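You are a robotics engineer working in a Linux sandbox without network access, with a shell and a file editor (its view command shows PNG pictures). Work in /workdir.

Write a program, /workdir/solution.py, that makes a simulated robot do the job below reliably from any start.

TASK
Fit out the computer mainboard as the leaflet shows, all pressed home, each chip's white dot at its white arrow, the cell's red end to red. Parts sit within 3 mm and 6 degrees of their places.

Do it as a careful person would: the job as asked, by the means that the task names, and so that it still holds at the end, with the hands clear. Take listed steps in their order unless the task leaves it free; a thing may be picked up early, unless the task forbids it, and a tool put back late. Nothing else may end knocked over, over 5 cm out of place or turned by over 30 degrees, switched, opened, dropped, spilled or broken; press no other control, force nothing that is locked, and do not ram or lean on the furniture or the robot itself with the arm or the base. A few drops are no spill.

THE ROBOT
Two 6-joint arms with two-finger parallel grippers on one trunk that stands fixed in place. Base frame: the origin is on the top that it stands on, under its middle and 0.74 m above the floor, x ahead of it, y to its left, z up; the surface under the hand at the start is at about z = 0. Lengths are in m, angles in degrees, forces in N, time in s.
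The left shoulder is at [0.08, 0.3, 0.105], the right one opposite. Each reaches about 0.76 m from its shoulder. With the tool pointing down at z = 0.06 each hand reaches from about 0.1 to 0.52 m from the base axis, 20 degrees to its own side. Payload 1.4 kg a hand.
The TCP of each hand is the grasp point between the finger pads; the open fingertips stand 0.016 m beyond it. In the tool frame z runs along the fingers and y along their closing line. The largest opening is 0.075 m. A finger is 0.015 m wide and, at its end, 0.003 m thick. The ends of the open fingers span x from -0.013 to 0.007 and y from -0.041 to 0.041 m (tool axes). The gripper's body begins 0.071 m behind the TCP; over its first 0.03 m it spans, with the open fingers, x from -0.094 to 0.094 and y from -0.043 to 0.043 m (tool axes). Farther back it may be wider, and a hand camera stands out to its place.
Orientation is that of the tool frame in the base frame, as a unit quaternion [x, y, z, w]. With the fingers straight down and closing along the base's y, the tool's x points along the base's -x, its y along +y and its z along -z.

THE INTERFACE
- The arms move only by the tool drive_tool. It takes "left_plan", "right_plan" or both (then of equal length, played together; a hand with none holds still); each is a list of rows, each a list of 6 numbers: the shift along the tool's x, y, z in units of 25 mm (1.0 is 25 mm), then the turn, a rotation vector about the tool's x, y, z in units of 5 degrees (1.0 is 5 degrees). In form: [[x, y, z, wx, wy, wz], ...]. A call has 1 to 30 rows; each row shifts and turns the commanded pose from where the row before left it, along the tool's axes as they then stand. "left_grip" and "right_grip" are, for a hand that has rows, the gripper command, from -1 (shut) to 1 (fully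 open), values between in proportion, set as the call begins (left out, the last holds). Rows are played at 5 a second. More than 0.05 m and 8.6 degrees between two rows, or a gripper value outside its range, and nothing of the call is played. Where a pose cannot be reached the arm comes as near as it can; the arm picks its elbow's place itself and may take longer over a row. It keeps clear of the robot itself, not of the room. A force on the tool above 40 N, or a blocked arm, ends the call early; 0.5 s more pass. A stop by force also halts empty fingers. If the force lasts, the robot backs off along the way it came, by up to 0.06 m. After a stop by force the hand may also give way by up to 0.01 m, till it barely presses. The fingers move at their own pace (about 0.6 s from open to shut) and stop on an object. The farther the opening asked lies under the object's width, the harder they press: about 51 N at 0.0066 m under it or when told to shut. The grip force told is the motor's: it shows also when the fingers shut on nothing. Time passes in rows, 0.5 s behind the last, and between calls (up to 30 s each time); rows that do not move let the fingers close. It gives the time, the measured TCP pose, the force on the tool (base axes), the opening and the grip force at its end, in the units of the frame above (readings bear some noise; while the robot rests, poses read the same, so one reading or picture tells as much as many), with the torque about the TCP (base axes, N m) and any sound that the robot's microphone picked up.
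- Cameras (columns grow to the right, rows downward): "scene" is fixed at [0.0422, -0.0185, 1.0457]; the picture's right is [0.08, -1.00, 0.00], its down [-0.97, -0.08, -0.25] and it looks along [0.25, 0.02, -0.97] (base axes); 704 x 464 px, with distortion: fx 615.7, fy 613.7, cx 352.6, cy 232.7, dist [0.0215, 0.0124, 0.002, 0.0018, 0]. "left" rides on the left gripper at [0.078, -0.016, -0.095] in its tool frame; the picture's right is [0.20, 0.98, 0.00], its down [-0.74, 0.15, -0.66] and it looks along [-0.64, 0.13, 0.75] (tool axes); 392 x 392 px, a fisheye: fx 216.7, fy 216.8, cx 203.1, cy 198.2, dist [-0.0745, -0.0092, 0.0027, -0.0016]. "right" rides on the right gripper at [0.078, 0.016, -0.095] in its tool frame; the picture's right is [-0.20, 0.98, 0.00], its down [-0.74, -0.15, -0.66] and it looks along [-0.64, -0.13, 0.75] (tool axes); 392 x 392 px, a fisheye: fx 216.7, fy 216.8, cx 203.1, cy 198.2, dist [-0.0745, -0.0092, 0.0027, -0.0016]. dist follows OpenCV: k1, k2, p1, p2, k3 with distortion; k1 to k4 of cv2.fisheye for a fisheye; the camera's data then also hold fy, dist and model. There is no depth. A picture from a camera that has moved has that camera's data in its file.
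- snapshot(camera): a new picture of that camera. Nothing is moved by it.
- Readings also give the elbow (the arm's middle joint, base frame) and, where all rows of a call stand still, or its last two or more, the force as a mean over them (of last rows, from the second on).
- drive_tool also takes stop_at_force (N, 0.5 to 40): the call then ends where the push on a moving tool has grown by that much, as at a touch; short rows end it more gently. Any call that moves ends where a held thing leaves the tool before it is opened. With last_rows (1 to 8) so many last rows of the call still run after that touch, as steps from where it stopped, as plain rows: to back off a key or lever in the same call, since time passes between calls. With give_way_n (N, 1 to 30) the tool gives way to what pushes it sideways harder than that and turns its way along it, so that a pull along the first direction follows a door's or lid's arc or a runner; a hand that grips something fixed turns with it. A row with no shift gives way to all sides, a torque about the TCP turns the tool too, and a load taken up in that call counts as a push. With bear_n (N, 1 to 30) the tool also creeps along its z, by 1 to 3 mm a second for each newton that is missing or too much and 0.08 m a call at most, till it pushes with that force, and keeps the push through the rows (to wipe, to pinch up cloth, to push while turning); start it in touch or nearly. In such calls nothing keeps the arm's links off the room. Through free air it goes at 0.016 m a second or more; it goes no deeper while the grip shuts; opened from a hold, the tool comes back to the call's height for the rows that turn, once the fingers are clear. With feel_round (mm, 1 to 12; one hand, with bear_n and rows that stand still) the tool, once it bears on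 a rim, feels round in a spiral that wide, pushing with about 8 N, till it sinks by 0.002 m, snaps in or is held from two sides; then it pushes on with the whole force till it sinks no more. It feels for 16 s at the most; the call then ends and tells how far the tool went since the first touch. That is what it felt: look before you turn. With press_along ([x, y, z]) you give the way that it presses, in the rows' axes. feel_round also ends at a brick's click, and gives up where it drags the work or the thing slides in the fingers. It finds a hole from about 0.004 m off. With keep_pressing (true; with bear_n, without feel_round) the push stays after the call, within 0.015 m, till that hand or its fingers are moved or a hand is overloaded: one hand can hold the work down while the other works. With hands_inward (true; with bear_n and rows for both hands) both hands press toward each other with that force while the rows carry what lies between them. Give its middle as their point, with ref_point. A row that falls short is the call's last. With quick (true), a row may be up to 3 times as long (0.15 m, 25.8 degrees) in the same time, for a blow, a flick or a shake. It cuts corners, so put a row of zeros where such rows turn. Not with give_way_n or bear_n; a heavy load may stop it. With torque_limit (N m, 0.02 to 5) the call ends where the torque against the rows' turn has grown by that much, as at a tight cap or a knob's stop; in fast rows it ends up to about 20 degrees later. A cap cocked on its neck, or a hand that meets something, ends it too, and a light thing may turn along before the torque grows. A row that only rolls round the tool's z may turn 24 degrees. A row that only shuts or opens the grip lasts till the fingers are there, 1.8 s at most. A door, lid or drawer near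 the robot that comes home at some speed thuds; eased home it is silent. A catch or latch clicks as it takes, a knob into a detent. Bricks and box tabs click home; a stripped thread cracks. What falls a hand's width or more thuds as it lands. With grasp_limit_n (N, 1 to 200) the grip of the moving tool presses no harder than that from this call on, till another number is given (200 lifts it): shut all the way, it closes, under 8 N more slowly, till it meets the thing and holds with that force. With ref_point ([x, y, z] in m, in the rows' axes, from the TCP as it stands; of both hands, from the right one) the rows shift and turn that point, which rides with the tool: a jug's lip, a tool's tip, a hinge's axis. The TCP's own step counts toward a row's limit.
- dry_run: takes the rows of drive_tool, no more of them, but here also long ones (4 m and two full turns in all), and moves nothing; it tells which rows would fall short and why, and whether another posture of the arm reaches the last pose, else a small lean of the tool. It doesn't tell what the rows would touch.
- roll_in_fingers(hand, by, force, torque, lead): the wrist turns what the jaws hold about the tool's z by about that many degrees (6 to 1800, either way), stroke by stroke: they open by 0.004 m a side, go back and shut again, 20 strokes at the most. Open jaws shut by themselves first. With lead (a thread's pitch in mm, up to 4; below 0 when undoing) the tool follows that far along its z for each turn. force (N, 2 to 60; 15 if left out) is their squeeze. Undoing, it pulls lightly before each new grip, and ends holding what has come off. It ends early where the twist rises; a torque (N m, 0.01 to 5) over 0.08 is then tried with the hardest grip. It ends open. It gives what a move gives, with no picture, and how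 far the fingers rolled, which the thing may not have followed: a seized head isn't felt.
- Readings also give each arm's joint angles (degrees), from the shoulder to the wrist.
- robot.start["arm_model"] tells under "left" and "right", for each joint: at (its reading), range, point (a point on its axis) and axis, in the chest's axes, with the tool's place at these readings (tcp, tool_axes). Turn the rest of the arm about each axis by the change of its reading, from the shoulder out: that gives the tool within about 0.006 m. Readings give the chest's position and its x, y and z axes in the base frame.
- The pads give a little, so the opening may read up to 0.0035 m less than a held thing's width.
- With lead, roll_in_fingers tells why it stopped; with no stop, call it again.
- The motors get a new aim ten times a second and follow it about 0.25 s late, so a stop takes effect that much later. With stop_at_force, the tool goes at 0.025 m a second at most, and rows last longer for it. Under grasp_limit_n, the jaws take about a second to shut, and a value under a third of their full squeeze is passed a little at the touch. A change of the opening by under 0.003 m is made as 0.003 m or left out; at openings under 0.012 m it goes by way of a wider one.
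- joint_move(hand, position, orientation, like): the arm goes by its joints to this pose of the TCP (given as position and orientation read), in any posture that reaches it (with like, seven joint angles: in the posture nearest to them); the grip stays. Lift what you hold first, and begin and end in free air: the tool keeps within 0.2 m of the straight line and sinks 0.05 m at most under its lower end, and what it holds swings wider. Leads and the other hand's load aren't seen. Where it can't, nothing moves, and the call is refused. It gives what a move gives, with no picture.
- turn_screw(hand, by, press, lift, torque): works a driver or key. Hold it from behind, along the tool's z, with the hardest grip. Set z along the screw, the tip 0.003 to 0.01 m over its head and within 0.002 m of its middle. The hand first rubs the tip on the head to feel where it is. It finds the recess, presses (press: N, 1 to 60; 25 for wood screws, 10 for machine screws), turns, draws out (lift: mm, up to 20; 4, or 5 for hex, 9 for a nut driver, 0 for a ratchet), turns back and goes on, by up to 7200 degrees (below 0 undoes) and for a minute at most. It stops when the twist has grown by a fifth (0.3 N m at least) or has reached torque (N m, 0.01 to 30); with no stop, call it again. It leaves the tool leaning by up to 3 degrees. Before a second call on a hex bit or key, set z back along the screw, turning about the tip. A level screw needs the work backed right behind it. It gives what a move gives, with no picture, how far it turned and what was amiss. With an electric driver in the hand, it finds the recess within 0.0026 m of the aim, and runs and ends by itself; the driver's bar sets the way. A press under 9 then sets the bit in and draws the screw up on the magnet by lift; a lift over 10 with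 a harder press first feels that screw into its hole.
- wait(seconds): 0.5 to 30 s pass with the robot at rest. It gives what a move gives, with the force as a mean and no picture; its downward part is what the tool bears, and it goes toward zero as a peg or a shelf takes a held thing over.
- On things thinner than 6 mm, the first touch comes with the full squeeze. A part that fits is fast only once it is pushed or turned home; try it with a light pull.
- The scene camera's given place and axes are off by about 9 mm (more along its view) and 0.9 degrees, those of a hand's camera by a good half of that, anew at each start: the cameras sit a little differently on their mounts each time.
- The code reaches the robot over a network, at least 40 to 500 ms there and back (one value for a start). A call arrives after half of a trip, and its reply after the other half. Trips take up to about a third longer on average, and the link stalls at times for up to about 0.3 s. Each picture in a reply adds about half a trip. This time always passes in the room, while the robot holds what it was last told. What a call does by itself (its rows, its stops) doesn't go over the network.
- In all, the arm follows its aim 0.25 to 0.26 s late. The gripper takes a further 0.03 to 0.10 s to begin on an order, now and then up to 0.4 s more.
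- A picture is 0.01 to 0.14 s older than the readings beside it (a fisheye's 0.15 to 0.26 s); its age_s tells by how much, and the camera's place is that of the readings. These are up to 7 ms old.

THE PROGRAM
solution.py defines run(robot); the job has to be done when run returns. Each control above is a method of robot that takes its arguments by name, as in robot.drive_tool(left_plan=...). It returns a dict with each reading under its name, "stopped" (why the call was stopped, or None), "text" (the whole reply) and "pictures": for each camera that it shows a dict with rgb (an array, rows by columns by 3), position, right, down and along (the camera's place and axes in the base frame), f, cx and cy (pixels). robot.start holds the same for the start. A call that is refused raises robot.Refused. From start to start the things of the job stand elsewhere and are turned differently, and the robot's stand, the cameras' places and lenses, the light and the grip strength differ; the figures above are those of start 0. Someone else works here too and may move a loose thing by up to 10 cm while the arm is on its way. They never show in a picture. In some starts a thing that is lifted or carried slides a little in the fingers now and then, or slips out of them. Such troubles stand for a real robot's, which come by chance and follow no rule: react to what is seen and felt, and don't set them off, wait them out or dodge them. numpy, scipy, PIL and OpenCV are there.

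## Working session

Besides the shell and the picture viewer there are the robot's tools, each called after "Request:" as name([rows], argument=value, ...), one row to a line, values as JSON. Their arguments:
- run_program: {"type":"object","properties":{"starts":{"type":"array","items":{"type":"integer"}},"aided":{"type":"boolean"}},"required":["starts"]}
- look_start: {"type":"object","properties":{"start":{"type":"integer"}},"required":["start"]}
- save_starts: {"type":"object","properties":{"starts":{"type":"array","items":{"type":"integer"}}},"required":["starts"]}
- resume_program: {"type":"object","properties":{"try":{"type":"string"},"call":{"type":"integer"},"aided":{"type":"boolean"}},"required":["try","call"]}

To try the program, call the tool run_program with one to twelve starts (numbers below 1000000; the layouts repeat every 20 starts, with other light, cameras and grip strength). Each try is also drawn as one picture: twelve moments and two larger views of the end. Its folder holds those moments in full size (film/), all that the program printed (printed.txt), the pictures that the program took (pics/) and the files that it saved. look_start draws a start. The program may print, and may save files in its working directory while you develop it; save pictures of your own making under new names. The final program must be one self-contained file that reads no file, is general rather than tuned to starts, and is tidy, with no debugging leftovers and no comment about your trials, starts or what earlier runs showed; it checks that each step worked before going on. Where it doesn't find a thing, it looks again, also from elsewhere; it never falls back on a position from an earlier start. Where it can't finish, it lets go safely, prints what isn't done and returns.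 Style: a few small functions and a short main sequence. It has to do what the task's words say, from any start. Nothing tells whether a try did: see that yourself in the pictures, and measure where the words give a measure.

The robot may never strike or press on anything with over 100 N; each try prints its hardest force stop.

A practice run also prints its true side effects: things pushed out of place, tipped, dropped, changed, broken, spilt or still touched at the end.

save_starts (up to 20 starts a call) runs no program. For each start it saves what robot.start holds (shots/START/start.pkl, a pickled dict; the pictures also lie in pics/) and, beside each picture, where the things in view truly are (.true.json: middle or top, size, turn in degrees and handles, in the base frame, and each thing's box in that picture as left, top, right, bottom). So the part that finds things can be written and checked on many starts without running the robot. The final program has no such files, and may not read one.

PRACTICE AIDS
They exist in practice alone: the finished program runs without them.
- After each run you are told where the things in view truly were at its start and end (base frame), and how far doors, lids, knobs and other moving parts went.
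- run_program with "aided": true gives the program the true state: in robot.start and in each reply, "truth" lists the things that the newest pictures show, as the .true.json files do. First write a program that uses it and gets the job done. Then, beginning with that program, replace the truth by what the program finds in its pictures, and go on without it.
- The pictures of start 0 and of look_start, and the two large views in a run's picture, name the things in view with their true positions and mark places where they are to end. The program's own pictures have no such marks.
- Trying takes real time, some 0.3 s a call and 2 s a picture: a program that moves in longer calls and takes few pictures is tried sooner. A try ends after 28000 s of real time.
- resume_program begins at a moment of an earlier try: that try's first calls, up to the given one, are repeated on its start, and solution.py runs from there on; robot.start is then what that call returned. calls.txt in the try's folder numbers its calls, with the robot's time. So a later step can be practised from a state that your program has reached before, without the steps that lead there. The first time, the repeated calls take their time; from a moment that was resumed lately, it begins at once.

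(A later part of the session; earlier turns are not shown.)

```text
42.43  85.85 -42.41 136.57  90.   -47.69] FAKE: row out of reach [361.27 -68.37 102.9 ] [ 42.43  85.85 -42.41 136.57  90.   -47.69] FAKE: row out of reach [361.27 -68.37 102.9 ] [ 42.43  85.85 -42.41 136.57  90.   -47.69] lean 0 FAKE: row out of reach [354.42 -95.17 100.14] [ 40.17  89.01 -51.55 142.54  90.   -49.95] FAKE: row out of reach [ 347.58 -121.96   97.39] [ 37.64  91.45 -59.37 147.92  90.   -52.48] FAKE: row out of reach [ 340.74 -148.76   94.63] [ 34.78  93.34 -66.22 152.88  90.   -55.34] FAKE: row out of reach [ 333.9  -175.56   91.87] [ 31.55  94.79 -72.28 157.5   90.   -58.57] FAKE: row out of reach [ 327.06 -202.36   89.11] [ 27.9   95.87 -77.65 161.79  90.   -62.23] FAKE: row out of reach [ 320.22 -229.16   86.36] [ 23.77  96.63 -82.39 165.76  90.   -66.36] FAKE: row out of reach [ 320.22 -229.16   86.36] [ 23.77  96.63 -82.39 165.76  90.   -66.36] FAKE: row out of reach [ 320.22 -229.16   86.36] [ 23.77  96.63 -82.39 165.76  90.   -66.36] FAKE: row out of reach [ 320.36 -229.7    70.86] [ 23.65 100.02 -85.27 165.25  90.   -66.36] FAKE: row out of reach [ 320.51 -230.25   55.36] [ 23.53 103.44 -87.96 164.52  90.   -66.36] FAKE: row out of reach [ 320.51 -230.25   55.36] [ 23.53 103.44 -87.96 164.52  90.   -66.36] FAKE: row out of reach [ 320.51 -230.25   55.36] [ 23.53 103.44 -87.96 164.52  90.   -66.36] FAKE: row out of reach [ 320.51 -230.25   45.36] [ 23.53 105.66 -89.6  163.94  90.   -66.36] FAKE: row out of reach [ 320.51 -230.25   45.36] [ 23.53 105.66 -89.6  163.94  90.   -66.36] FAKE: row out of reach [ 320.51 -230.25   41.36] [ 23.53 106.56 -90.23 163.68  90.   -66.36] FAKE: row out of reach [ 320.51 -230.25   41.36] [ 23.53 106.56 -90.23 163.68  90.   -66.36] FAKE: row out of reach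 [ 320.51 -230.25   41.36] [ 23.53 106.56 -90.23 163.68  90.   -66.36] FAKE: row out of reach [ 320.51 -230.25   41.36] [ 23.53 106.56 -90.23 163.68  90.   -66.36] FAKE: row out of reach [ 320.51 -230.25   41.36] [ 23.53 106.56 -90.23 163.68  90.   -66.36] FAKE: row out of reach [ 320.51 -230.25   41.36] [ 23.53 106.56 -90.23 163.68  90.   -66.36] FAKE: row out of reach [ 320.51 -230.25   41.36] [ 23.53 106.56 -90.23 163.68  90.   -66.36] FAKE: row out of reach [ 320.51 -230.25   57.36] [ 23.53 103.   -87.62 164.63  90.   -66.36] FAKE: row out of reach [ 320.51 -230.25   73.36] [ 23.53  99.47 -84.82 165.35  90.   -66.36] FAKE: row out of reach [ 320.51 -230.25   73.36] [ 23.53  99.47 -84.82 165.35  90.   -66.36] FAKE: row out of reach [ 320.51 -230.25   73.36] [ 23.53  99.47 -84.82 165.35  90.   -66.36] FAKE: row out of reach [ 323.8  -203.47   75.53] [ 27.99  98.86 -80.98 162.13  90.   -61.9 ] FAKE: row out of reach [ 327.08 -176.69   77.71] [ 32.01  98.03 -76.57 158.55  90.   -57.88] FAKE: row out of reach [ 330.37 -149.92   79.88] [ 35.62  96.92 -71.55 154.63  90.   -54.27] FAKE: row out of reach [ 333.66 -123.14   82.05] [ 38.85  95.48 -65.87 150.4   90.   -51.03] FAKE: row out of reach [336.94 -96.36  84.23] [ 41.75  93.64 -59.45 145.82  9< truncated 18035 characters >68.51  62.9 ] [ 49.48  98.83 -66.28 147.46  90.   -40.65] FAKE: row out of reach [295.27 -68.51  62.9 ] [ 49.48  98.83 -66.28 147.46  90.   -40.65] FAKE: row out of reach [295.27 -68.51  62.9 ] [ 49.48  98.83 -66.28 147.46  90.   -40.65] FAKE: row out of reach [295.27 -68.51  62.9 ] [ 49.48  98.83 -66.28 147.46  90.   -40.65] FAKE: row out of reach [295.27 -68.51  62.9 ] [ 49.48  98.83 -66.28 147.46  90.   -40.65] FAKE: row out of reach [295.27 -68.51  62.9 ] [ 49.48  98.83 -66.28 147.46  90.   -40.65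] FAKE: row out of reach [295.27 -68.51  62.9 ] [ 49.48  98.83 -66.28 147.46  90.   -40.65] FAKE: row out of reach [295.27 -68.51  62.9 ] [ 49.48  98.83 -66.28 147.46  90.   -40.65] FAKE: row out of reach [295.27 -68.51  62.9 ] [ 49.48  98.83 -66.28 147.46  90.   -40.65] FAKE: row out of reach [295.27 -68.51  62.9 ] [ 49.48  98.83 -66.28 147.46  90.   -40.65] FAKE: row out of reach [295.27 -68.51  62.9 ] [ 49.48  98.83 -66.28 147.46  90.   -40.65] FAKE: row out of reach [295.27 -68.51  62.9 ] [ 49.48  98.83 -66.28 147.46  90.   -40.65] FAKE: row out of reach [295.27 -68.51  62.9 ] [ 49.48  98.83 -66.28 147.46  90.   -40.65] FAKE: row out of reach [295.27 -68.51  62.9 ] [ 49.48  98.83 -66.28 147.46  90.   -40.65] FAKE: row out of reach [295.27 -68.51  87.9 ] [ 49.48  93.56 -61.64 148.08  90.   -40.65] FAKE: row out of reach [295.27 -68.51  87.9 ] [ 49.48  93.56 -61.64 148.08  90.   -40.65] FAKE: row out of reach [295.27 -68.51  87.9 ] [ 49.48  93.56 -61.64 148.08  90.   -40.65] FAKE: row out of reach [295.27 -68.51 102.9 ] [ 49.48  90.34 -58.53 148.2   90.   -40.65] FAKE: row out of reach [295.27 -68.51 102.9 ] [ 49.48  90.34 -58.53 148.2   90.   -40.65] FAKE: row out of reach [295.27 -68.51 102.9 ] [ 49.48  90.34 -58.53 148.2   90.   -40.65] lean 0 FAKE: row out of reach [313.87 -91.06 101.18] [ 44.87  90.98 -60.09 149.12  90.   -45.26] FAKE: row out of reach [ 332.47 -113.61   99.46] [ 40.19  91.45 -60.92 149.48  90.   -49.94] FAKE: row out of reach [ 351.07 -136.16   97.74] [ 35.5   91.76 -61.02 149.26  90.   -54.63] FAKE: row out of reach [ 369.68 -158.71   96.02] [ 30.86  91.92 -60.4  148.49  90.   -59.26] FAKE: row out of reach [ 388.28 -181.26   94.3 ] [ 26.33  91.89 -59.05 147.16  90.   -63.79] FAKE: row out of reach [ 406.88 -203.81   92.58] [ 21.97  91.65 -56.94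 145.3   90.   -68.15] FAKE: row out of reach [ 425.48 -226.36   90.86] [ 17.81  91.16 -54.06 142.9   90.   -72.32] FAKE: row out of reach [ 444.08 -248.92   89.14] [ 13.87  90.36 -50.33 139.97  90.   -76.25] FAKE: row out of reach [ 462.69 -271.47   87.42] [ 10.18  89.17 -45.66 136.49  90.   -79.95] FAKE: row out of reach [ 481.29 -294.02   85.7 ] [  6.73  87.49 -39.88 132.4   90.   -83.39] FAKE: row out of reach [ 481.29 -294.02   85.7 ] [  6.73  87.49 -39.88 132.4   90.   -83.39] FAKE: row out of reach [ 481.29 -294.02   85.7 ] [  6.73  87.49 -39.88 132.4   90.   -83.39] FAKE: row out of reach [ 481.3 -294.9   70.2] [  6.61  90.88 -43.34 132.46  90.   -83.39] FAKE: row out of reach [ 481.31 -295.78   54.7 ] [  6.49  94.15 -46.43 132.28  90.   -83.39] FAKE: row out of reach [ 481.31 -295.78   54.7 ] [  6.49  94.15 -46.43 132.28  90.   -83.39] FAKE: row out of reach [ 481.31 -295.78   54.7 ] [  6.49  94.15 -46.43 132.28  90.   -83.39] FAKE: row out of reach [ 481.31 -295.78   44.7 ] [  6.49  96.21 -48.25 132.05  90.   -83.39] FAKE: row out of reach [ 481.31 -295.78   44.7 ] [  6.49  96.21 -48.25 132.05  90.   -83.39] FAKE: row out of reach [ 481.31 -295.78   40.7 ] [  6.49  97.02 -48.94 131.93  90.   -83.39] FAKE: row out of reach [ 481.31 -295.78   40.7 ] [  6.49  97.02 -48.94 131.93  90.   -83.39] FAKE: row out of reach [ 481.31 -295.78   40.7 ] [  6.49  97.02 -48.94 131.93  90.   -83.39] FAKE: row out of reach [ 481.31 -295.78   40.7 ] [  6.49  97.02 -48.94 131.93  90.   -83.39] FAKE: row out of reach [ 481.31 -295.78   40.7 ] [  6.49  97.02 -48.94 131.93  90.   -83.39] FAKE: row out of reach [ 481.31 -295.78   40.7 ] [  6.49  97.02 -48.94 131.93  90.   -83.39] FAKE: row out of reach [ 481.31 -295.78   40.7 ] [  6.49  97.02 -48.94 131.93  90.   -83.39] FAKE: row out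 of reach [ 481.31 -295.78   56.7 ] [  6.49  93.74 -46.05 132.32  90.   -83.39] FAKE: row out of reach [ 481.31 -295.78   72.7 ] [  6.49  90.34 -42.8  132.47  90.   -83.39] FAKE: row out of reach [ 481.31 -295.78   72.7 ] [  6.49  90.34 -42.8  132.47  90.   -83.39] FAKE: row out of reach [ 481.31 -295.78   72.7 ] [  6.49  90.34 -42.8  132.47  90.   -83.39] FAKE: row out of reach [ 467.34 -270.93   73.18] [ 10.13  91.64 -46.83 135.2   90.   -79.75] FAKE: row out of reach [ 453.36 -246.07   73.65] [ 13.94  92.58 -49.95 137.38  90.   -75.94] FAKE: row out of reach [ 439.39 -221.22   74.13] [ 17.89  93.22 -52.26 139.04  90.   -71.99] FAKE: row out of reach [ 425.42 -196.37   74.6 ] [ 21.96  93.62 -53.81 140.2   90.   -67.93] FAKE: row out of reach [ 411.44 -171.51   75.08] [ 26.1   93.78 -54.64 140.86  90.   -63.79] FAKE: row out of reach [ 397.47 -146.66   75.55] [ 30.27  93.74 -54.74 141.    90.   -59.61] FAKE: row out of reach [ 383.5  -121.8    76.03] [ 34.44  93.49 -54.13 140.65  90.   -55.45] FAKE: row out of reach [369.53 -96.95  76.5 ] [ 38.55  93.02 -52.8  139.78  90.   -51.33] FAKE: row out of reach [355.55 -72.09  76.98] [ 42.57  92.32 -50.71 138.4   90.   -47.31] FAKE: row out of reach [341.58 -47.24  77.45] [ 46.46  91.34 -47.84 136.5   90.   -43.42] FAKE: row out of reach [327.61 -22.39  77.93] [ 50.19  90.04 -44.1  134.06  90.   -39.69] FAKE: row out of reach [313.63   2.47  78.4 ] [ 53.75  88.33 -39.36 131.04  90.   -36.13] FAKE: row out of reach [313.63   2.47  78.4 ] [ 53.75  88.33 -39.36 131.04  90.   -36.13] FAKE: row out of reach [313.63   2.47  78.4 ] [ 53.75  88.33 -39.36 131.04  90.   -36.13] FAKE: row out of reach [312.37   3.53  63.4 ] [ 53.99  91.59 -42.62 131.04  90.   -36.13] FAKE: row out of reach [312.37   3.53  63.4 ] [ 53.99  91.59 -42.62 131.04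  90.   -36.13] FAKE: row out of reach [312.37   3.53  63.4 ] [ 53.99  91.59 -42.62 131.04  90.   -36.13] FAKE: row out of reach [312.37   3.53  58.4 ] [ 53.99  92.65 -43.63 130.99  90.   -36.13] FAKE: row out of reach [312.37   3.53  58.4 ] [ 53.99  92.65 -43.63 130.99  90.   -36.13] FAKE: row out of reach [312.37   3.53  56.9 ] [ 53.99  92.96 -43.93 130.97  90.   -36.13] FAKE: row out of reach [312.37   3.53  56.9 ] [ 53.99  92.96 -43.93 130.97  90.   -36.13] FAKE: row out of reach [312.37   3.53  56.9 ] [ 53.99  92.96 -43.93 130.97  90.   -36.13] FAKE: row out of reach [312.37   3.53  56.9 ] [ 53.99  92.96 -43.93 130.97  90.   -36.13] FAKE: row out of reach [312.37   3.53  56.9 ] [ 53.99  92.96 -43.93 130.97  90.   -36.13] FAKE: row out of reach [312.37   3.53  56.9 ] [ 53.99  92.96 -43.93 130.97  90.   -36.13] FAKE: row out of reach [312.37   3.53  56.9 ] [ 53.99  92.96 -43.93 130.97  90.   -36.13] FAKE: row out of reach [312.37   3.53  56.9 ] [ 53.99  92.96 -43.93 130.97  90.   -36.13] FAKE: row out of reach [312.37   3.53  56.9 ] [ 53.99  92.96 -43.93 130.97  90.   -36.13] FAKE: row out of reach [312.37   3.53  56.9 ] [ 53.99  92.96 -43.93 130.97  90.   -36.13] FAKE: row out of reach [312.37   3.53  56.9 ] [ 53.99  92.96 -43.93 130.97  90.   -36.13] FAKE: row out of reach [312.37   3.53  56.9 ] [ 53.99  92.96 -43.93 130.97  90.   -36.13] FAKE: row out of reach [312.37   3.53  56.9 ] [ 53.99  92.96 -43.93 130.97  90.   -36.13] FAKE: row out of reach [312.37   3.53  81.9 ] [ 53.99  87.55 -38.55 131.    90.   -36.13] FAKE: row out of reach [312.37   3.53  81.9 ] [ 53.99  87.55 -38.55 131.    90.   -36.13] FAKE: row out of reach [312.37   3.53  81.9 ] [ 53.99  87.55 -38.55 131.    90.   -36.13] FAKE: row out of reach [312.37   3.53  96.9 ] [ 53.99  84.11 -34.78 130.68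  90.   -36.13] FAKE: row out of reach [312.37   3.53  96.9 ] [ 53.99  84.11 -34.78 130.68  90.   -36.13] FAKE: row out of reach [312.37   3.53  96.9 ] [ 53.99  84.11 -34.78 130.68  90.   -36.13] lean -8 FAKE: row out of reach [328.88 -17.91  95.82] [ 50.16  85.47 -38.42 132.75  89.22 -39.95] FAKE: row out of reach [345.4  -39.36  94.75] [ 46.22  86.48 -41.15 134.27  88.45 -43.87] FAKE: row out of reach [361.91 -60.8   93.67] [ 42.2   87.2  -43.07 135.27  87.67 -47.88] FAKE: row out of reach [378.43 -82.25  92.6 ] [ 38.13  87.66 -44.24 135.78  86.9  -51.94] FAKE: row out of reach [ 394.94 -103.69   91.52] [ 34.05  87.89 -44.69 135.81  86.12 -56.  ] FAKE: row out of reach [ 411.45 -125.13   90.44] [ 29.99  87.91 -44.46 135.38  85.34 -60.05] FAKE: row out of reach [ 427.97 -146.58   89.37] [ 25.99  87.71 -43.55 134.47  84.57 -64.04] FAKE: row out of reach [ 444.48 -168.02   88.29] [ 22.09  87.27 -41.94 133.1   83.79 -67.93] FAKE: row out of reach [ 461.   -189.46   87.22] [ 18.3   86.59 -39.63 131.26  83.02 -71.7 ] FAKE: row out of reach [ 477.51 -210.91   86.14] [ 14.66  85.63 -36.55 128.91  82.26 -75.32] FAKE: row out of reach [ 477.51 -210.91   86.14] [ 14.66  85.63 -36.55 128.91  82.26 -75.32] FAKE: row out of reach [ 477.51 -210.91   86.14] [ 14.66  85.63 -36.55 128.91  82.26 -75.32] FAKE: row out of reach [ 477.7  -211.78   70.64] [ 14.54  89.11 -40.24 129.12  82.25 -75.32] FAKE: row out of reach [ 477.88 -212.66   55.14] [ 14.42  92.44 -43.51 129.06  82.25 -75.32] FAKE: row out of reach [ 477.88 -212.66   55.14] [ 14.42  92.44 -43.51 129.06  82.25 -75.32] FAKE: row out of reach [ 477.88 -212.66   55.14] [ 14.42  92.44 -43.51 129.06  82.25 -75.32] FAKE: row out of reach [ 477.88 -212.66   45.14] [ 14.42  94.52 -45.43 128.9   82.25 -75.32] FAKE: row out of reach [ 477.88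 -212.66   45.14] [ 14.42  94.52 -45.43 128.9   82.25 -75.32] FAKE: row out of reach [ 477.88 -212.66   41.14] [ 14.42  95.34 -46.17 128.81  82.25 -75.32] FAKE: row out of reach [ 477.88 -212.66   41.14] [ 14.42  95.34 -46.17 128.81  82.25 -75.32] FAKE: row out of reach [ 477.88 -212.66   41.14] [ 14.42  95.34 -46.17 128.81  82.25 -75.32] FAKE: row out of reach [ 477.88 -212.66   41.14] [ 14.42  95.34 -46.17 128.81  82.25 -75.32] FAKE: row out of reach [ 477.88 -212.66   41.14] [ 14.42  95.34 -46.17 128.81  82.25 -75.32] FAKE: row out of reach [ 477.88 -212.66   41.14] [ 14.42  95.34 -46.17 128.81  82.25 -75.32] FAKE: row out of reach [ 477.88 -212.66   41.14] [ 14.42  95.34 -46.17 128.81  82.25 -75.32] FAKE: row out of reach [ 477.88 -212.66   57.14] [ 14.42  92.02 -43.11 129.08  82.25 -75.32] FAKE: row out of reach [ 477.88 -212.66   73.14] [ 14.42  88.55 -39.67 129.1   82.25 -75.32] FAKE: row out of reach [ 477.88 -212.66   73.14] [ 14.42  88.55 -39.67 129.1   82.25 -75.32] FAKE: row out of reach [ 477.88 -212.66   73.14] [ 14.42  88.55 -39.67 129.1   82.25 -75.32] FAKE: row out of reach [ 467.51 -184.74   74.69] [ 18.41  88.63 -40.46 129.33  82.5  -71.31] FAKE: row out of reach [ 457.13 -156.81   76.24] [ 22.41  88.38 -40.37 128.98  82.74 -67.29] FAKE: row out of reach [ 446.76 -128.89   77.79] [ 26.37  87.82 -39.39 128.06  82.99 -63.31] FAKE: row out of reach [ 436.38 -100.97   79.34] [ 30.26  86.94 -37.5  126.57  83.23 -59.4 ] FAKE: row out of reach [426.01 -73.05  80.89] [ 34.05  85.68 -34.61 124.47  83.46 -55.59] FAKE: row out of reach [415.63 -45.13  82.44] [ 37.71  83.97 -30.6  121.71  83.69 -51.9 ] FAKE: row out of reach [415.63 -45.13  82.44] [ 37.71  83.97 -30.6  121.71  83.69 -51.9 ] FAKE: row out of reach [415.63 -45.13  82.44] [ 37.71  83.97 -30.6  121.71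  83.69 -51.9 ] FAKE: row out of reach [414.56 -43.64  72.44] [ 37.95  86.31 -33.21 121.97  83.69 -51.9 ] FAKE: row out of reach [414.56 -43.64  72.44] [ 37.95  86.31 -33.21 121.97  83.69 -51.9 ] FAKE: row out of reach [414.56 -43.64  72.44] [ 37.95  86.31 -33.21 121.97  83.69 -51.9 ] FAKE: row out of reach [414.56 -43.64  67.44] [ 37.95  87.45 -34.43 122.06  83.69 -51.9 ] FAKE: row out of reach [414.56 -43.64  67.44] [ 37.95  87.45 -34.43 122.06  83.69 -51.9 ] FAKE: row out of reach [414.56 -43.64  65.94] [ 37.95  87.79 -34.79 122.08  83.69 -51.9 ] FAKE: row out of reach [414.56 -43.64  65.94] [ 37.95  87.79 -34.79 122.08  83.69 -51.9 ] FAKE: row out of reach [414.56 -43.64  65.94] [ 37.95  87.79 -34.79 122.08  83.69 -51.9 ] FAKE: row out of reach [414.56 -43.64  65.94] [ 37.95  87.79 -34.79 122.08  83.69 -51.9 ] FAKE: row out of reach [414.56 -43.64  65.94] [ 37.95  87.79 -34.79 122.08  83.69 -51.9 ] FAKE: row out of reach [414.56 -43.64  65.94] [ 37.95  87.79 -34.79 122.08  83.69 -51.9 ] FAKE: row out of reach [414.56 -43.64  65.94] [ 37.95  87.79 -34.79 122.08  83.69 -51.9 ] FAKE: row out of reach [414.56 -43.64  65.94] [ 37.95  87.79 -34.79 122.08  83.69 -51.9 ] FAKE: row out of reach [414.56 -43.64  65.94] [ 37.95  87.79 -34.79 122.08  83.69 -51.9 ] FAKE: row out of reach [414.56 -43.64  65.94] [ 37.95  87.79 -34.79 122.08  83.69 -51.9 ] FAKE: row out of reach [414.56 -43.64  65.94] [ 37.95  87.79 -34.79 122.08  83.69 -51.9 ] FAKE: row out of reach [414.56 -43.64  65.94] [ 37.95  87.79 -34.79 122.08  83.69 -51.9 ] FAKE: row out of reach [414.56 -43.64  65.94] [ 37.95  87.79 -34.79 122.08  83.69 -51.9 ] FAKE: row out of reach [414.56 -43.64  90.94] [ 37.95  81.9  -28.18 121.36  83.69 -51.9 ] FAKE: row out of reach [414.56 -43.64  90.94] [ 37.95  81.9  -28.18 121.36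  83.69 -51.9 ] FAKE: row out of reach [414.56 -43.64  90.94] [ 37.95  81.9  -28.18 121.36  83.69 -51.9 ] FAKE: row out of reach [414.56 -43.64 105.94] [ 37.95  78.01 -23.35 120.42  83.69 -51.9 ] FAKE: row out of reach [414.56 -43.64 105.94] [ 37.95  78.01 -23.35 120.42  83.69 -51.9 ] FAKE: row out of reach [414.56 -43.64 105.94] [ 37.95  78.01 -23.35 120.42  83.69 -51.9 ] FAKE: row out of reach [409.45 -58.62 107.66] [ 36.64  79.49 -27.77 123.63  84.2  -46.8 ] FAKE: row out of reach [404.33 -73.61 109.38] [ 35.22  80.73 -31.74 126.65  84.7  -41.81] FAKE: row out of reach [399.21 -88.59 111.1 ] [ 33.67  81.8  -35.37 129.52  85.18 -36.95] FAKE: row out of reach [ 394.09 -103.57  112.81] [ 32.01  82.72 -38.73 132.3   85.65 -32.2 ] FAKE: row out of reach [ 388.97 -118.56  114.53] [ 30.22  83.51 -41.86 134.98  86.11 -27.58] FAKE: row out of reach [ 383.85 -133.54  116.25] [ 28.3   84.18 -44.78 137.59  86.55 -23.09] FAKE: row out of reach [ 378.73 -148.52  117.97] [ 26.25  84.75 -47.51 140.13  86.98 -18.73] FAKE: row out of reach [ 373.62 -163.51  119.69] [ 24.07  85.21 -50.06 142.59  87.41 -14.51] FAKE: row out of reach [ 368.5  -178.49  121.41] [ 21.75  85.59 -52.44 144.98  87.84 -10.42] FAKE: row out of reach [ 363.38 -193.47  123.13] [ 19.29  85.87 -54.65 147.29  88.26  -6.47] FAKE: row out of reach [ 358.26 -208.46  124.84] [ 16.69  86.07 -56.68 149.51  88.69  -2.66] FAKE: row out of reach [ 353.14 -223.44  126.56] [ 13.96  86.18 -58.54 151.64  89.12   1.02] FAKE: row out of reach [ 348.02 -238.42  128.28] [ 11.09  86.22 -60.23 153.65  89.55   4.56] FAKE: row out of reach [ 342.9  -253.41  130.  ] [  8.09  86.19 -61.73 155.54  90.     7.97] FAKE: row out of reach [ 342.9  -253.41  130.  ] [  8.09  86.19 -61.73 155.54  90.     7.97] FAKE: row out of reach [ 342.9  -253.41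  130.  ] [  8.09  86.19 -61.73 155.54  90.     7.97] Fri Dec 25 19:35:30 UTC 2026
```

```bash
cd /workdir && ls . src dev runs && cat mk.sh && cat src/a_geom.py && cat src/b_model.py
```

```text
.:
dev
mk.sh
pics
runs
shots
solution.py
src
start0
tmp

dev:
ba.py
base0.py
cam.py
ex1.py
ex2.py
ex3.py
ex4.py
ex5.py
fake.py
fitall.py
fitall2.py
fitboard.py
fitfinger.py
fitmat.py
fitmat2.py
fitmat3.py
kin.py
kinfit.py
kinfit2.py
lib.py
mont.py
mosaic.py
rec.py
replay.py
track.py

runs:
002_start1
003_start0
004_start14
004_start18
005_start14
006_start0
006_start14

src:
a_geom.py
b_model.py
c_vision.py
d_arm.py
cd /workdir; cat src/a_geom.py src/b_model.py src/c_vision.py src/d_arm.py "$@" > solution.py
"""Fits out the mainboard: finds board and parts with the hand cameras, sets each part in and presses it home.

Lengths are in mm and angles in degrees. Poses are 4 x 4 matrices in the board's frame: origin on the table
under the board's middle, x to the back, y to the left, z up.
"""
from itertools import product

import cv2
import numpy as np
from numpy.linalg import inv, norm
from scipy.spatial import ConvexHull
from scipy.spatial.transform import Rotation

METAL = (158, 160, 163)  # bare metal has this colour facing up; facing sideways it mirrors what is around


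class Trouble(Exception):
    """A step did not work."""


# ---------------------------------------------------------------- poses and shapes

def poses(steps):
    """Poses from rows of shift and rotation vector."""
    steps = np.asarray(steps, float)
    T = np.zeros(steps.shape[:-1] + (4, 4))
    T[..., :3, :3] = Rotation.from_rotvec(np.radians(steps[..., 3:])).as_matrix()
    T[..., :3, 3], T[..., 3, 3] = steps[..., :3], 1
    return T


def pose(x=0, y=0, z=0, rx=0, ry=0, rz=0):
    return poses([x, y, z, rx, ry, rz])


def step(A, B):
    """Shift and rotation vector that lead from pose A to pose B, in A's axes."""
    T = inv(A) @ B
    return np.r_[T[:3, 3], Rotation.from_matrix(T[:3, :3]).as_rotvec(degrees=True)]


def carry(T, points):
    return points @ np.swapaxes(T[..., :3, :3], -1, -2) + T[..., None, :3, 3]


class Solid:
    """A convex piece of one colour; its edges are sampled every `pitch` mm (0: not at all)."""

    def __init__(self, corners, colour, pitch=2.0):
        self.corners, self.colour = np.array(corners, float), np.array(colour, float)
        self.hull, self.mirrors = ConvexHull(self.corners), colour == METAL
        self.planes = self.hull.equations[np.unique(self.hull.equations.round(4) + 0.0, axis=0, return_index=True)[1]]
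        self.middle = self.corners.mean(0)
        self.radius = norm(self.corners - self.middle, axis=1).max()
        on = abs(self.corners @ self.planes[:, :3].T + self.planes[:, 3]) < 1e-3
        samples = []
        for i, j in zip(*np.nonzero(np.triu(on.astype(int) @ on.T >= 2, 1))):
            along = self.corners[j] - self.corners[i]
            length = norm(along)
            if pitch and length > 1.2:
                n = max(1, int((length - 1.5) / pitch))
                samples += [np.r_[self.corners[i] + along * (0.5 + (k - (n - 1) / 2) * pitch / length), along / length]
                            for k in range(n)]
        self.samples = np.reshape(samples, (-1, 6))


def box(xs, ys, zs, colour, pitch=2.0):
    """A box from three ranges; a single number stands for a range from -it to +it."""
    return Solid(list(product(*[(-r, r) if np.isscalar(r) else r for r in (xs, ys, zs)])), colour, pitch)


def ring(radius, n):
    angles = (np.arange(n) + 0.5) * 2 * np.pi / n
    return zip(radius * np.cos(angles), radius * np.sin(angles))


def disc(x, y, zs, radius, colour, pitch=1.5):
    return Solid([(x + a, y + b, z) for a, b in ring(radius * 1.03, 8 if radius < 3 else 12) for z in zs], colour, pitch)


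def rod(ys, radius, colour, pitch=1.5):
    return Solid([(a, y, b) for a, b in ring(radius * 1.01, 16) for y in ys], colour, pitch)


class Thing:
    """Solids that move together, at the pose T (None while it isn't known)."""

    def __init__(self, solids, T=None):
        self.solids, self.T = solids, T
        self.corners = np.vstack([s.corners for s in solids])
        self.samples = np.vstack([s.samples for s in solids])
        self.colours = np.vstack([np.tile(s.colour, (len(s.samples), 1)) for s in solids])


def cast(things, eye, rays):
    """Distance to, and colour of, the first solid on each ray."""
    depth, colour = np.full(len(rays), 1e4), np.full((len(rays), 3), np.nan)
    for thing in things:
        origin, ways = (eye - thing.T[:3, 3]) @ thing.T[:3, :3], rays @ thing.T[:3, :3]
        for solid in thing.solids:
            to = solid.middle - origin
            cone = to @ to - solid.radius ** 2
            i = np.flatnonzero(ways @ to > np.sqrt(cone)) if cone > 0 else np.arange(len(rays))
            if len(i):
                slope = solid.planes[:, :3] @ ways[i].T + 1e-12
                reach = -(solid.planes[:, :3] @ origin + solid.planes[:, 3])[:, None] / slope
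                fronts = np.where(slope < 0, reach, -1e9)
                enter, leave = fronts.max(0), np.where(slope > 0, reach, 1e9).min(0)
                hit = (enter < leave) & (enter > 0) & (enter < depth[i])
                depth[i[hit]], colour[i[hit]] = enter[hit], solid.colour
                if solid.mirrors:
                    colour[i[hit & (solid.planes[fronts.argmax(0), :3] @ thing.T[2, :3] < 0.6)]] = np.nan
    return depth, colour


# ---------------------------------------------------------------- what the things look like

GREEN, BLACK, WHITE, CREAM, RED = (40, 105, 60), (42, 42, 45), (215, 215, 215), (175, 170, 150), (175, 48, 42)
MAT, TABLE, WOOD, PINK, HAND = (120, 148, 175), (25, 110, 100), (170, 135, 85), (200, 130, 160), (60, 62, 62)
PURPLE, GREY, GOLD, BLUE, VAGUE = (105, 65, 135), (105, 105, 112), (175, 145, 55), (50, 80, 175), (np.nan,) * 3
MAT_TOP, BOARD_TOP = 14.0, 27.6

# name: socket's x and y, half length, half width, colour, mark in the middle
CHIPS = {'processor': (48, 108, 25.9, 6.8, PURPLE, GOLD), 'video chip': (48, 30, 25.9, 6.8, WHITE, GOLD),
         'clock crystal': (48, -30, 9.2, 5.1, METAL, None), 'system chip': (0, 116, 18.3, 6.8, GREY, RED),
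         'letters chip': (0, 56, 18.3, 6.8, GREY, BLUE), 'sound chip': (0, -4, 18.3, 6.8, BLACK, None),
         'right port chip': (-48, 30, 25.9, 6.8, BLACK, None), 'left port chip': (-48, 108, 25.9, 6.8, BLACK, None)}
MEMORY_SLOTS = (0, -22, -44, -66)


def around(middle, half):
    return middle - half, middle + half


def cradle(x, y, foot, inner, outer, half, floor, top, colour):
    """A U-shaped rest across y."""
    return [box(around(x, inner), around(y, half), (foot, floor), colour)] + [
        box((x + s * inner, x + s * outer), around(y, half), (foot, top), colour) for s in (-1, 1)]


def board_shape():
    z = BOARD_TOP
    solids = [box(85.5, 153.6, (15, z - 1.7), CREAM, 0), box(84.5, 153, (z - 1.6, z), GREEN, 0),
              box((40.9, 67.5), (-140.5, -98.1), (z, z + 5), BLACK)]
    for x, y, length, width, _, _ in CHIPS.values():
        solids.append(box(around(x, width + 3.7), around(y, length + 1.7), (z, z + 4.2), BLACK, 2.5))
        solids.append(Solid([(x + a, y + length + b, h) for a, b in ((0, 2.9), (5.6, 7.5), (-5.6, 7.5))
                             for h in (z, z + 0.02)], WHITE))
    solids += [box(around(x, 3.7), around(-95, 47.8), (z, z + 6), WHITE, 3) for x in MEMORY_SLOTS]
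    for s in (-1, 1):
        solids += [box((s * 85.5, s * 88.7), 156.9, (MAT_TOP, z + 6.3), CREAM, 4),
                   box(88.7, (s * 153.6, s * 156.9), (MAT_TOP, z + 6.3), CREAM, 4),
                   box(around(-50, 6), around(-23 + s * 12.5, 2.9), (z, z + 6.9), METAL),
                   box(around(52.1, 7.1), around(-68.1 + s * 14.5, 1.2), (z, z + 12.5), BLACK if s > 0 else RED)]
        solids += cradle(52.1, -68.1 + s * 8, z, 7.4, 10, 2.6, z + 3.3, z + 8.5, BLACK)
    return solids


def bench_shape():
    """The table and the mat with its fixed blocks, racks and rests."""
    z = MAT_TOP
    solids = [box(900, 900, (-9, 0), TABLE, 0), box(149.1, 369.6, (z - 0.05, z), MAT, 4),
              box(149.09, 369.59, (0, z - 0.05), WOOD, 4),
              box((53.2, 66.7), (-336.4, -305), (z, 21.1), PINK), box((45.2, 53.2), (-336.4, -329.2), (z, 21.1), PINK)]
    for s in (-1, 1):
        solids += [box((s * 89.5, s * 100.5), 17.9, (z, 25.3), WOOD, 3), box(17.9, (s * 157.5, s * 168.5), (z, 25.3), WOOD, 3)]
        solids += cradle(114.7, -235.5 + s * 9.3, z, 7.3, 9.5, 2, 19.7, 26.2, WOOD)
        solids += cradle(118.3, -320.9 + s * 12.6, z, 3.3, 6.2, 2.6, 23.8, 25.8, WOOD)
        solids += [box((x + k, x + 5.2 * k), around(-255.7 + s * 28.4, 5.8), (z, 18.7), WOOD)
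                   for x in (-1, -40.1, -79.2, -118.2) for k in (-1, 1)]
    for y, lengths in ((232.3, (21.6, 14, 21.6, 14)), (320.3, (4.8, 21.6, 14, 21.6))):
        solids += [box(around(x, 6.2 if length > 5 else 4.5), around(y, length), (z, 24.2), PINK)
                   for x, length in zip((-110, -40, 30, 100), lengths)]
    return solids


def chip_shape(length, width, colour, mark):
    """Origin in the middle of the top, the dot toward +y."""
    solids = [box(width, length, (-4.5, 0), colour, 1.5), disc(0, length - 4.9, (0, 0.03), 1.7, WHITE, 1)]
    solids += [box((s * (width - 0.3), s * (width + 1.1)), length - 0.8, (-8, -2), VAGUE, 0) for s in (-1, 1)]
    if mark:
        solids.append(box(5.5, 8.1, (0, 0.05), mark, 1) if mark == GOLD else disc(0, 0, (0, 0.05), 4.3, mark, 1))
    return solids


def memory_shape():
    """Origin in the middle of the top edge, the chips toward -x."""
    return [box(0.6, 44.7, (-21, 0), GREEN)] + [box((-3.1, -0.6), around(y, 9), (-12.3, -2.2), BLACK) for y in (-27, 0, 27)]


def cell_shape():
    return [rod((-5.6, 12), 7.3, BLUE), rod((-12, -5.6), 7.3, RED)]


def fuse_shape():
    return [rod((-10, 10), 2.7, WHITE)] + [rod((s * 10, s * 16), 3.1, METAL) for s in (-1, 1)]


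def finger_shape(side):
    """A finger in the tool's axes, with its pad at y = 0."""
    def section(z, back, front, thick):
        return [(x, side * y, z) for x in (back, front) for y in (0.2, 0.2 + thick)]
    tip, knee, root = section(16, -6, 6.7, 2.8), section(-14, -28.5, 8.4, 6.7), section(-45, -49, 9.2, 18.7)
    return [Solid(tip + knee, HAND, 1), Solid(knee + root, HAND, 0), Solid(root + section(-62, -90, 10, 28), HAND, 0)]


FINGERS = {side: finger_shape(side) for side in (-1, 1)}
PALM = [box((-94, 14), 52, (-100, -62), HAND, 0)]


def hand_at(T, opening):
    return [Thing(FINGERS[side], T @ pose(y=side * opening / 2)) for side in (-1, 1)] + [Thing(PALM, T)]
```

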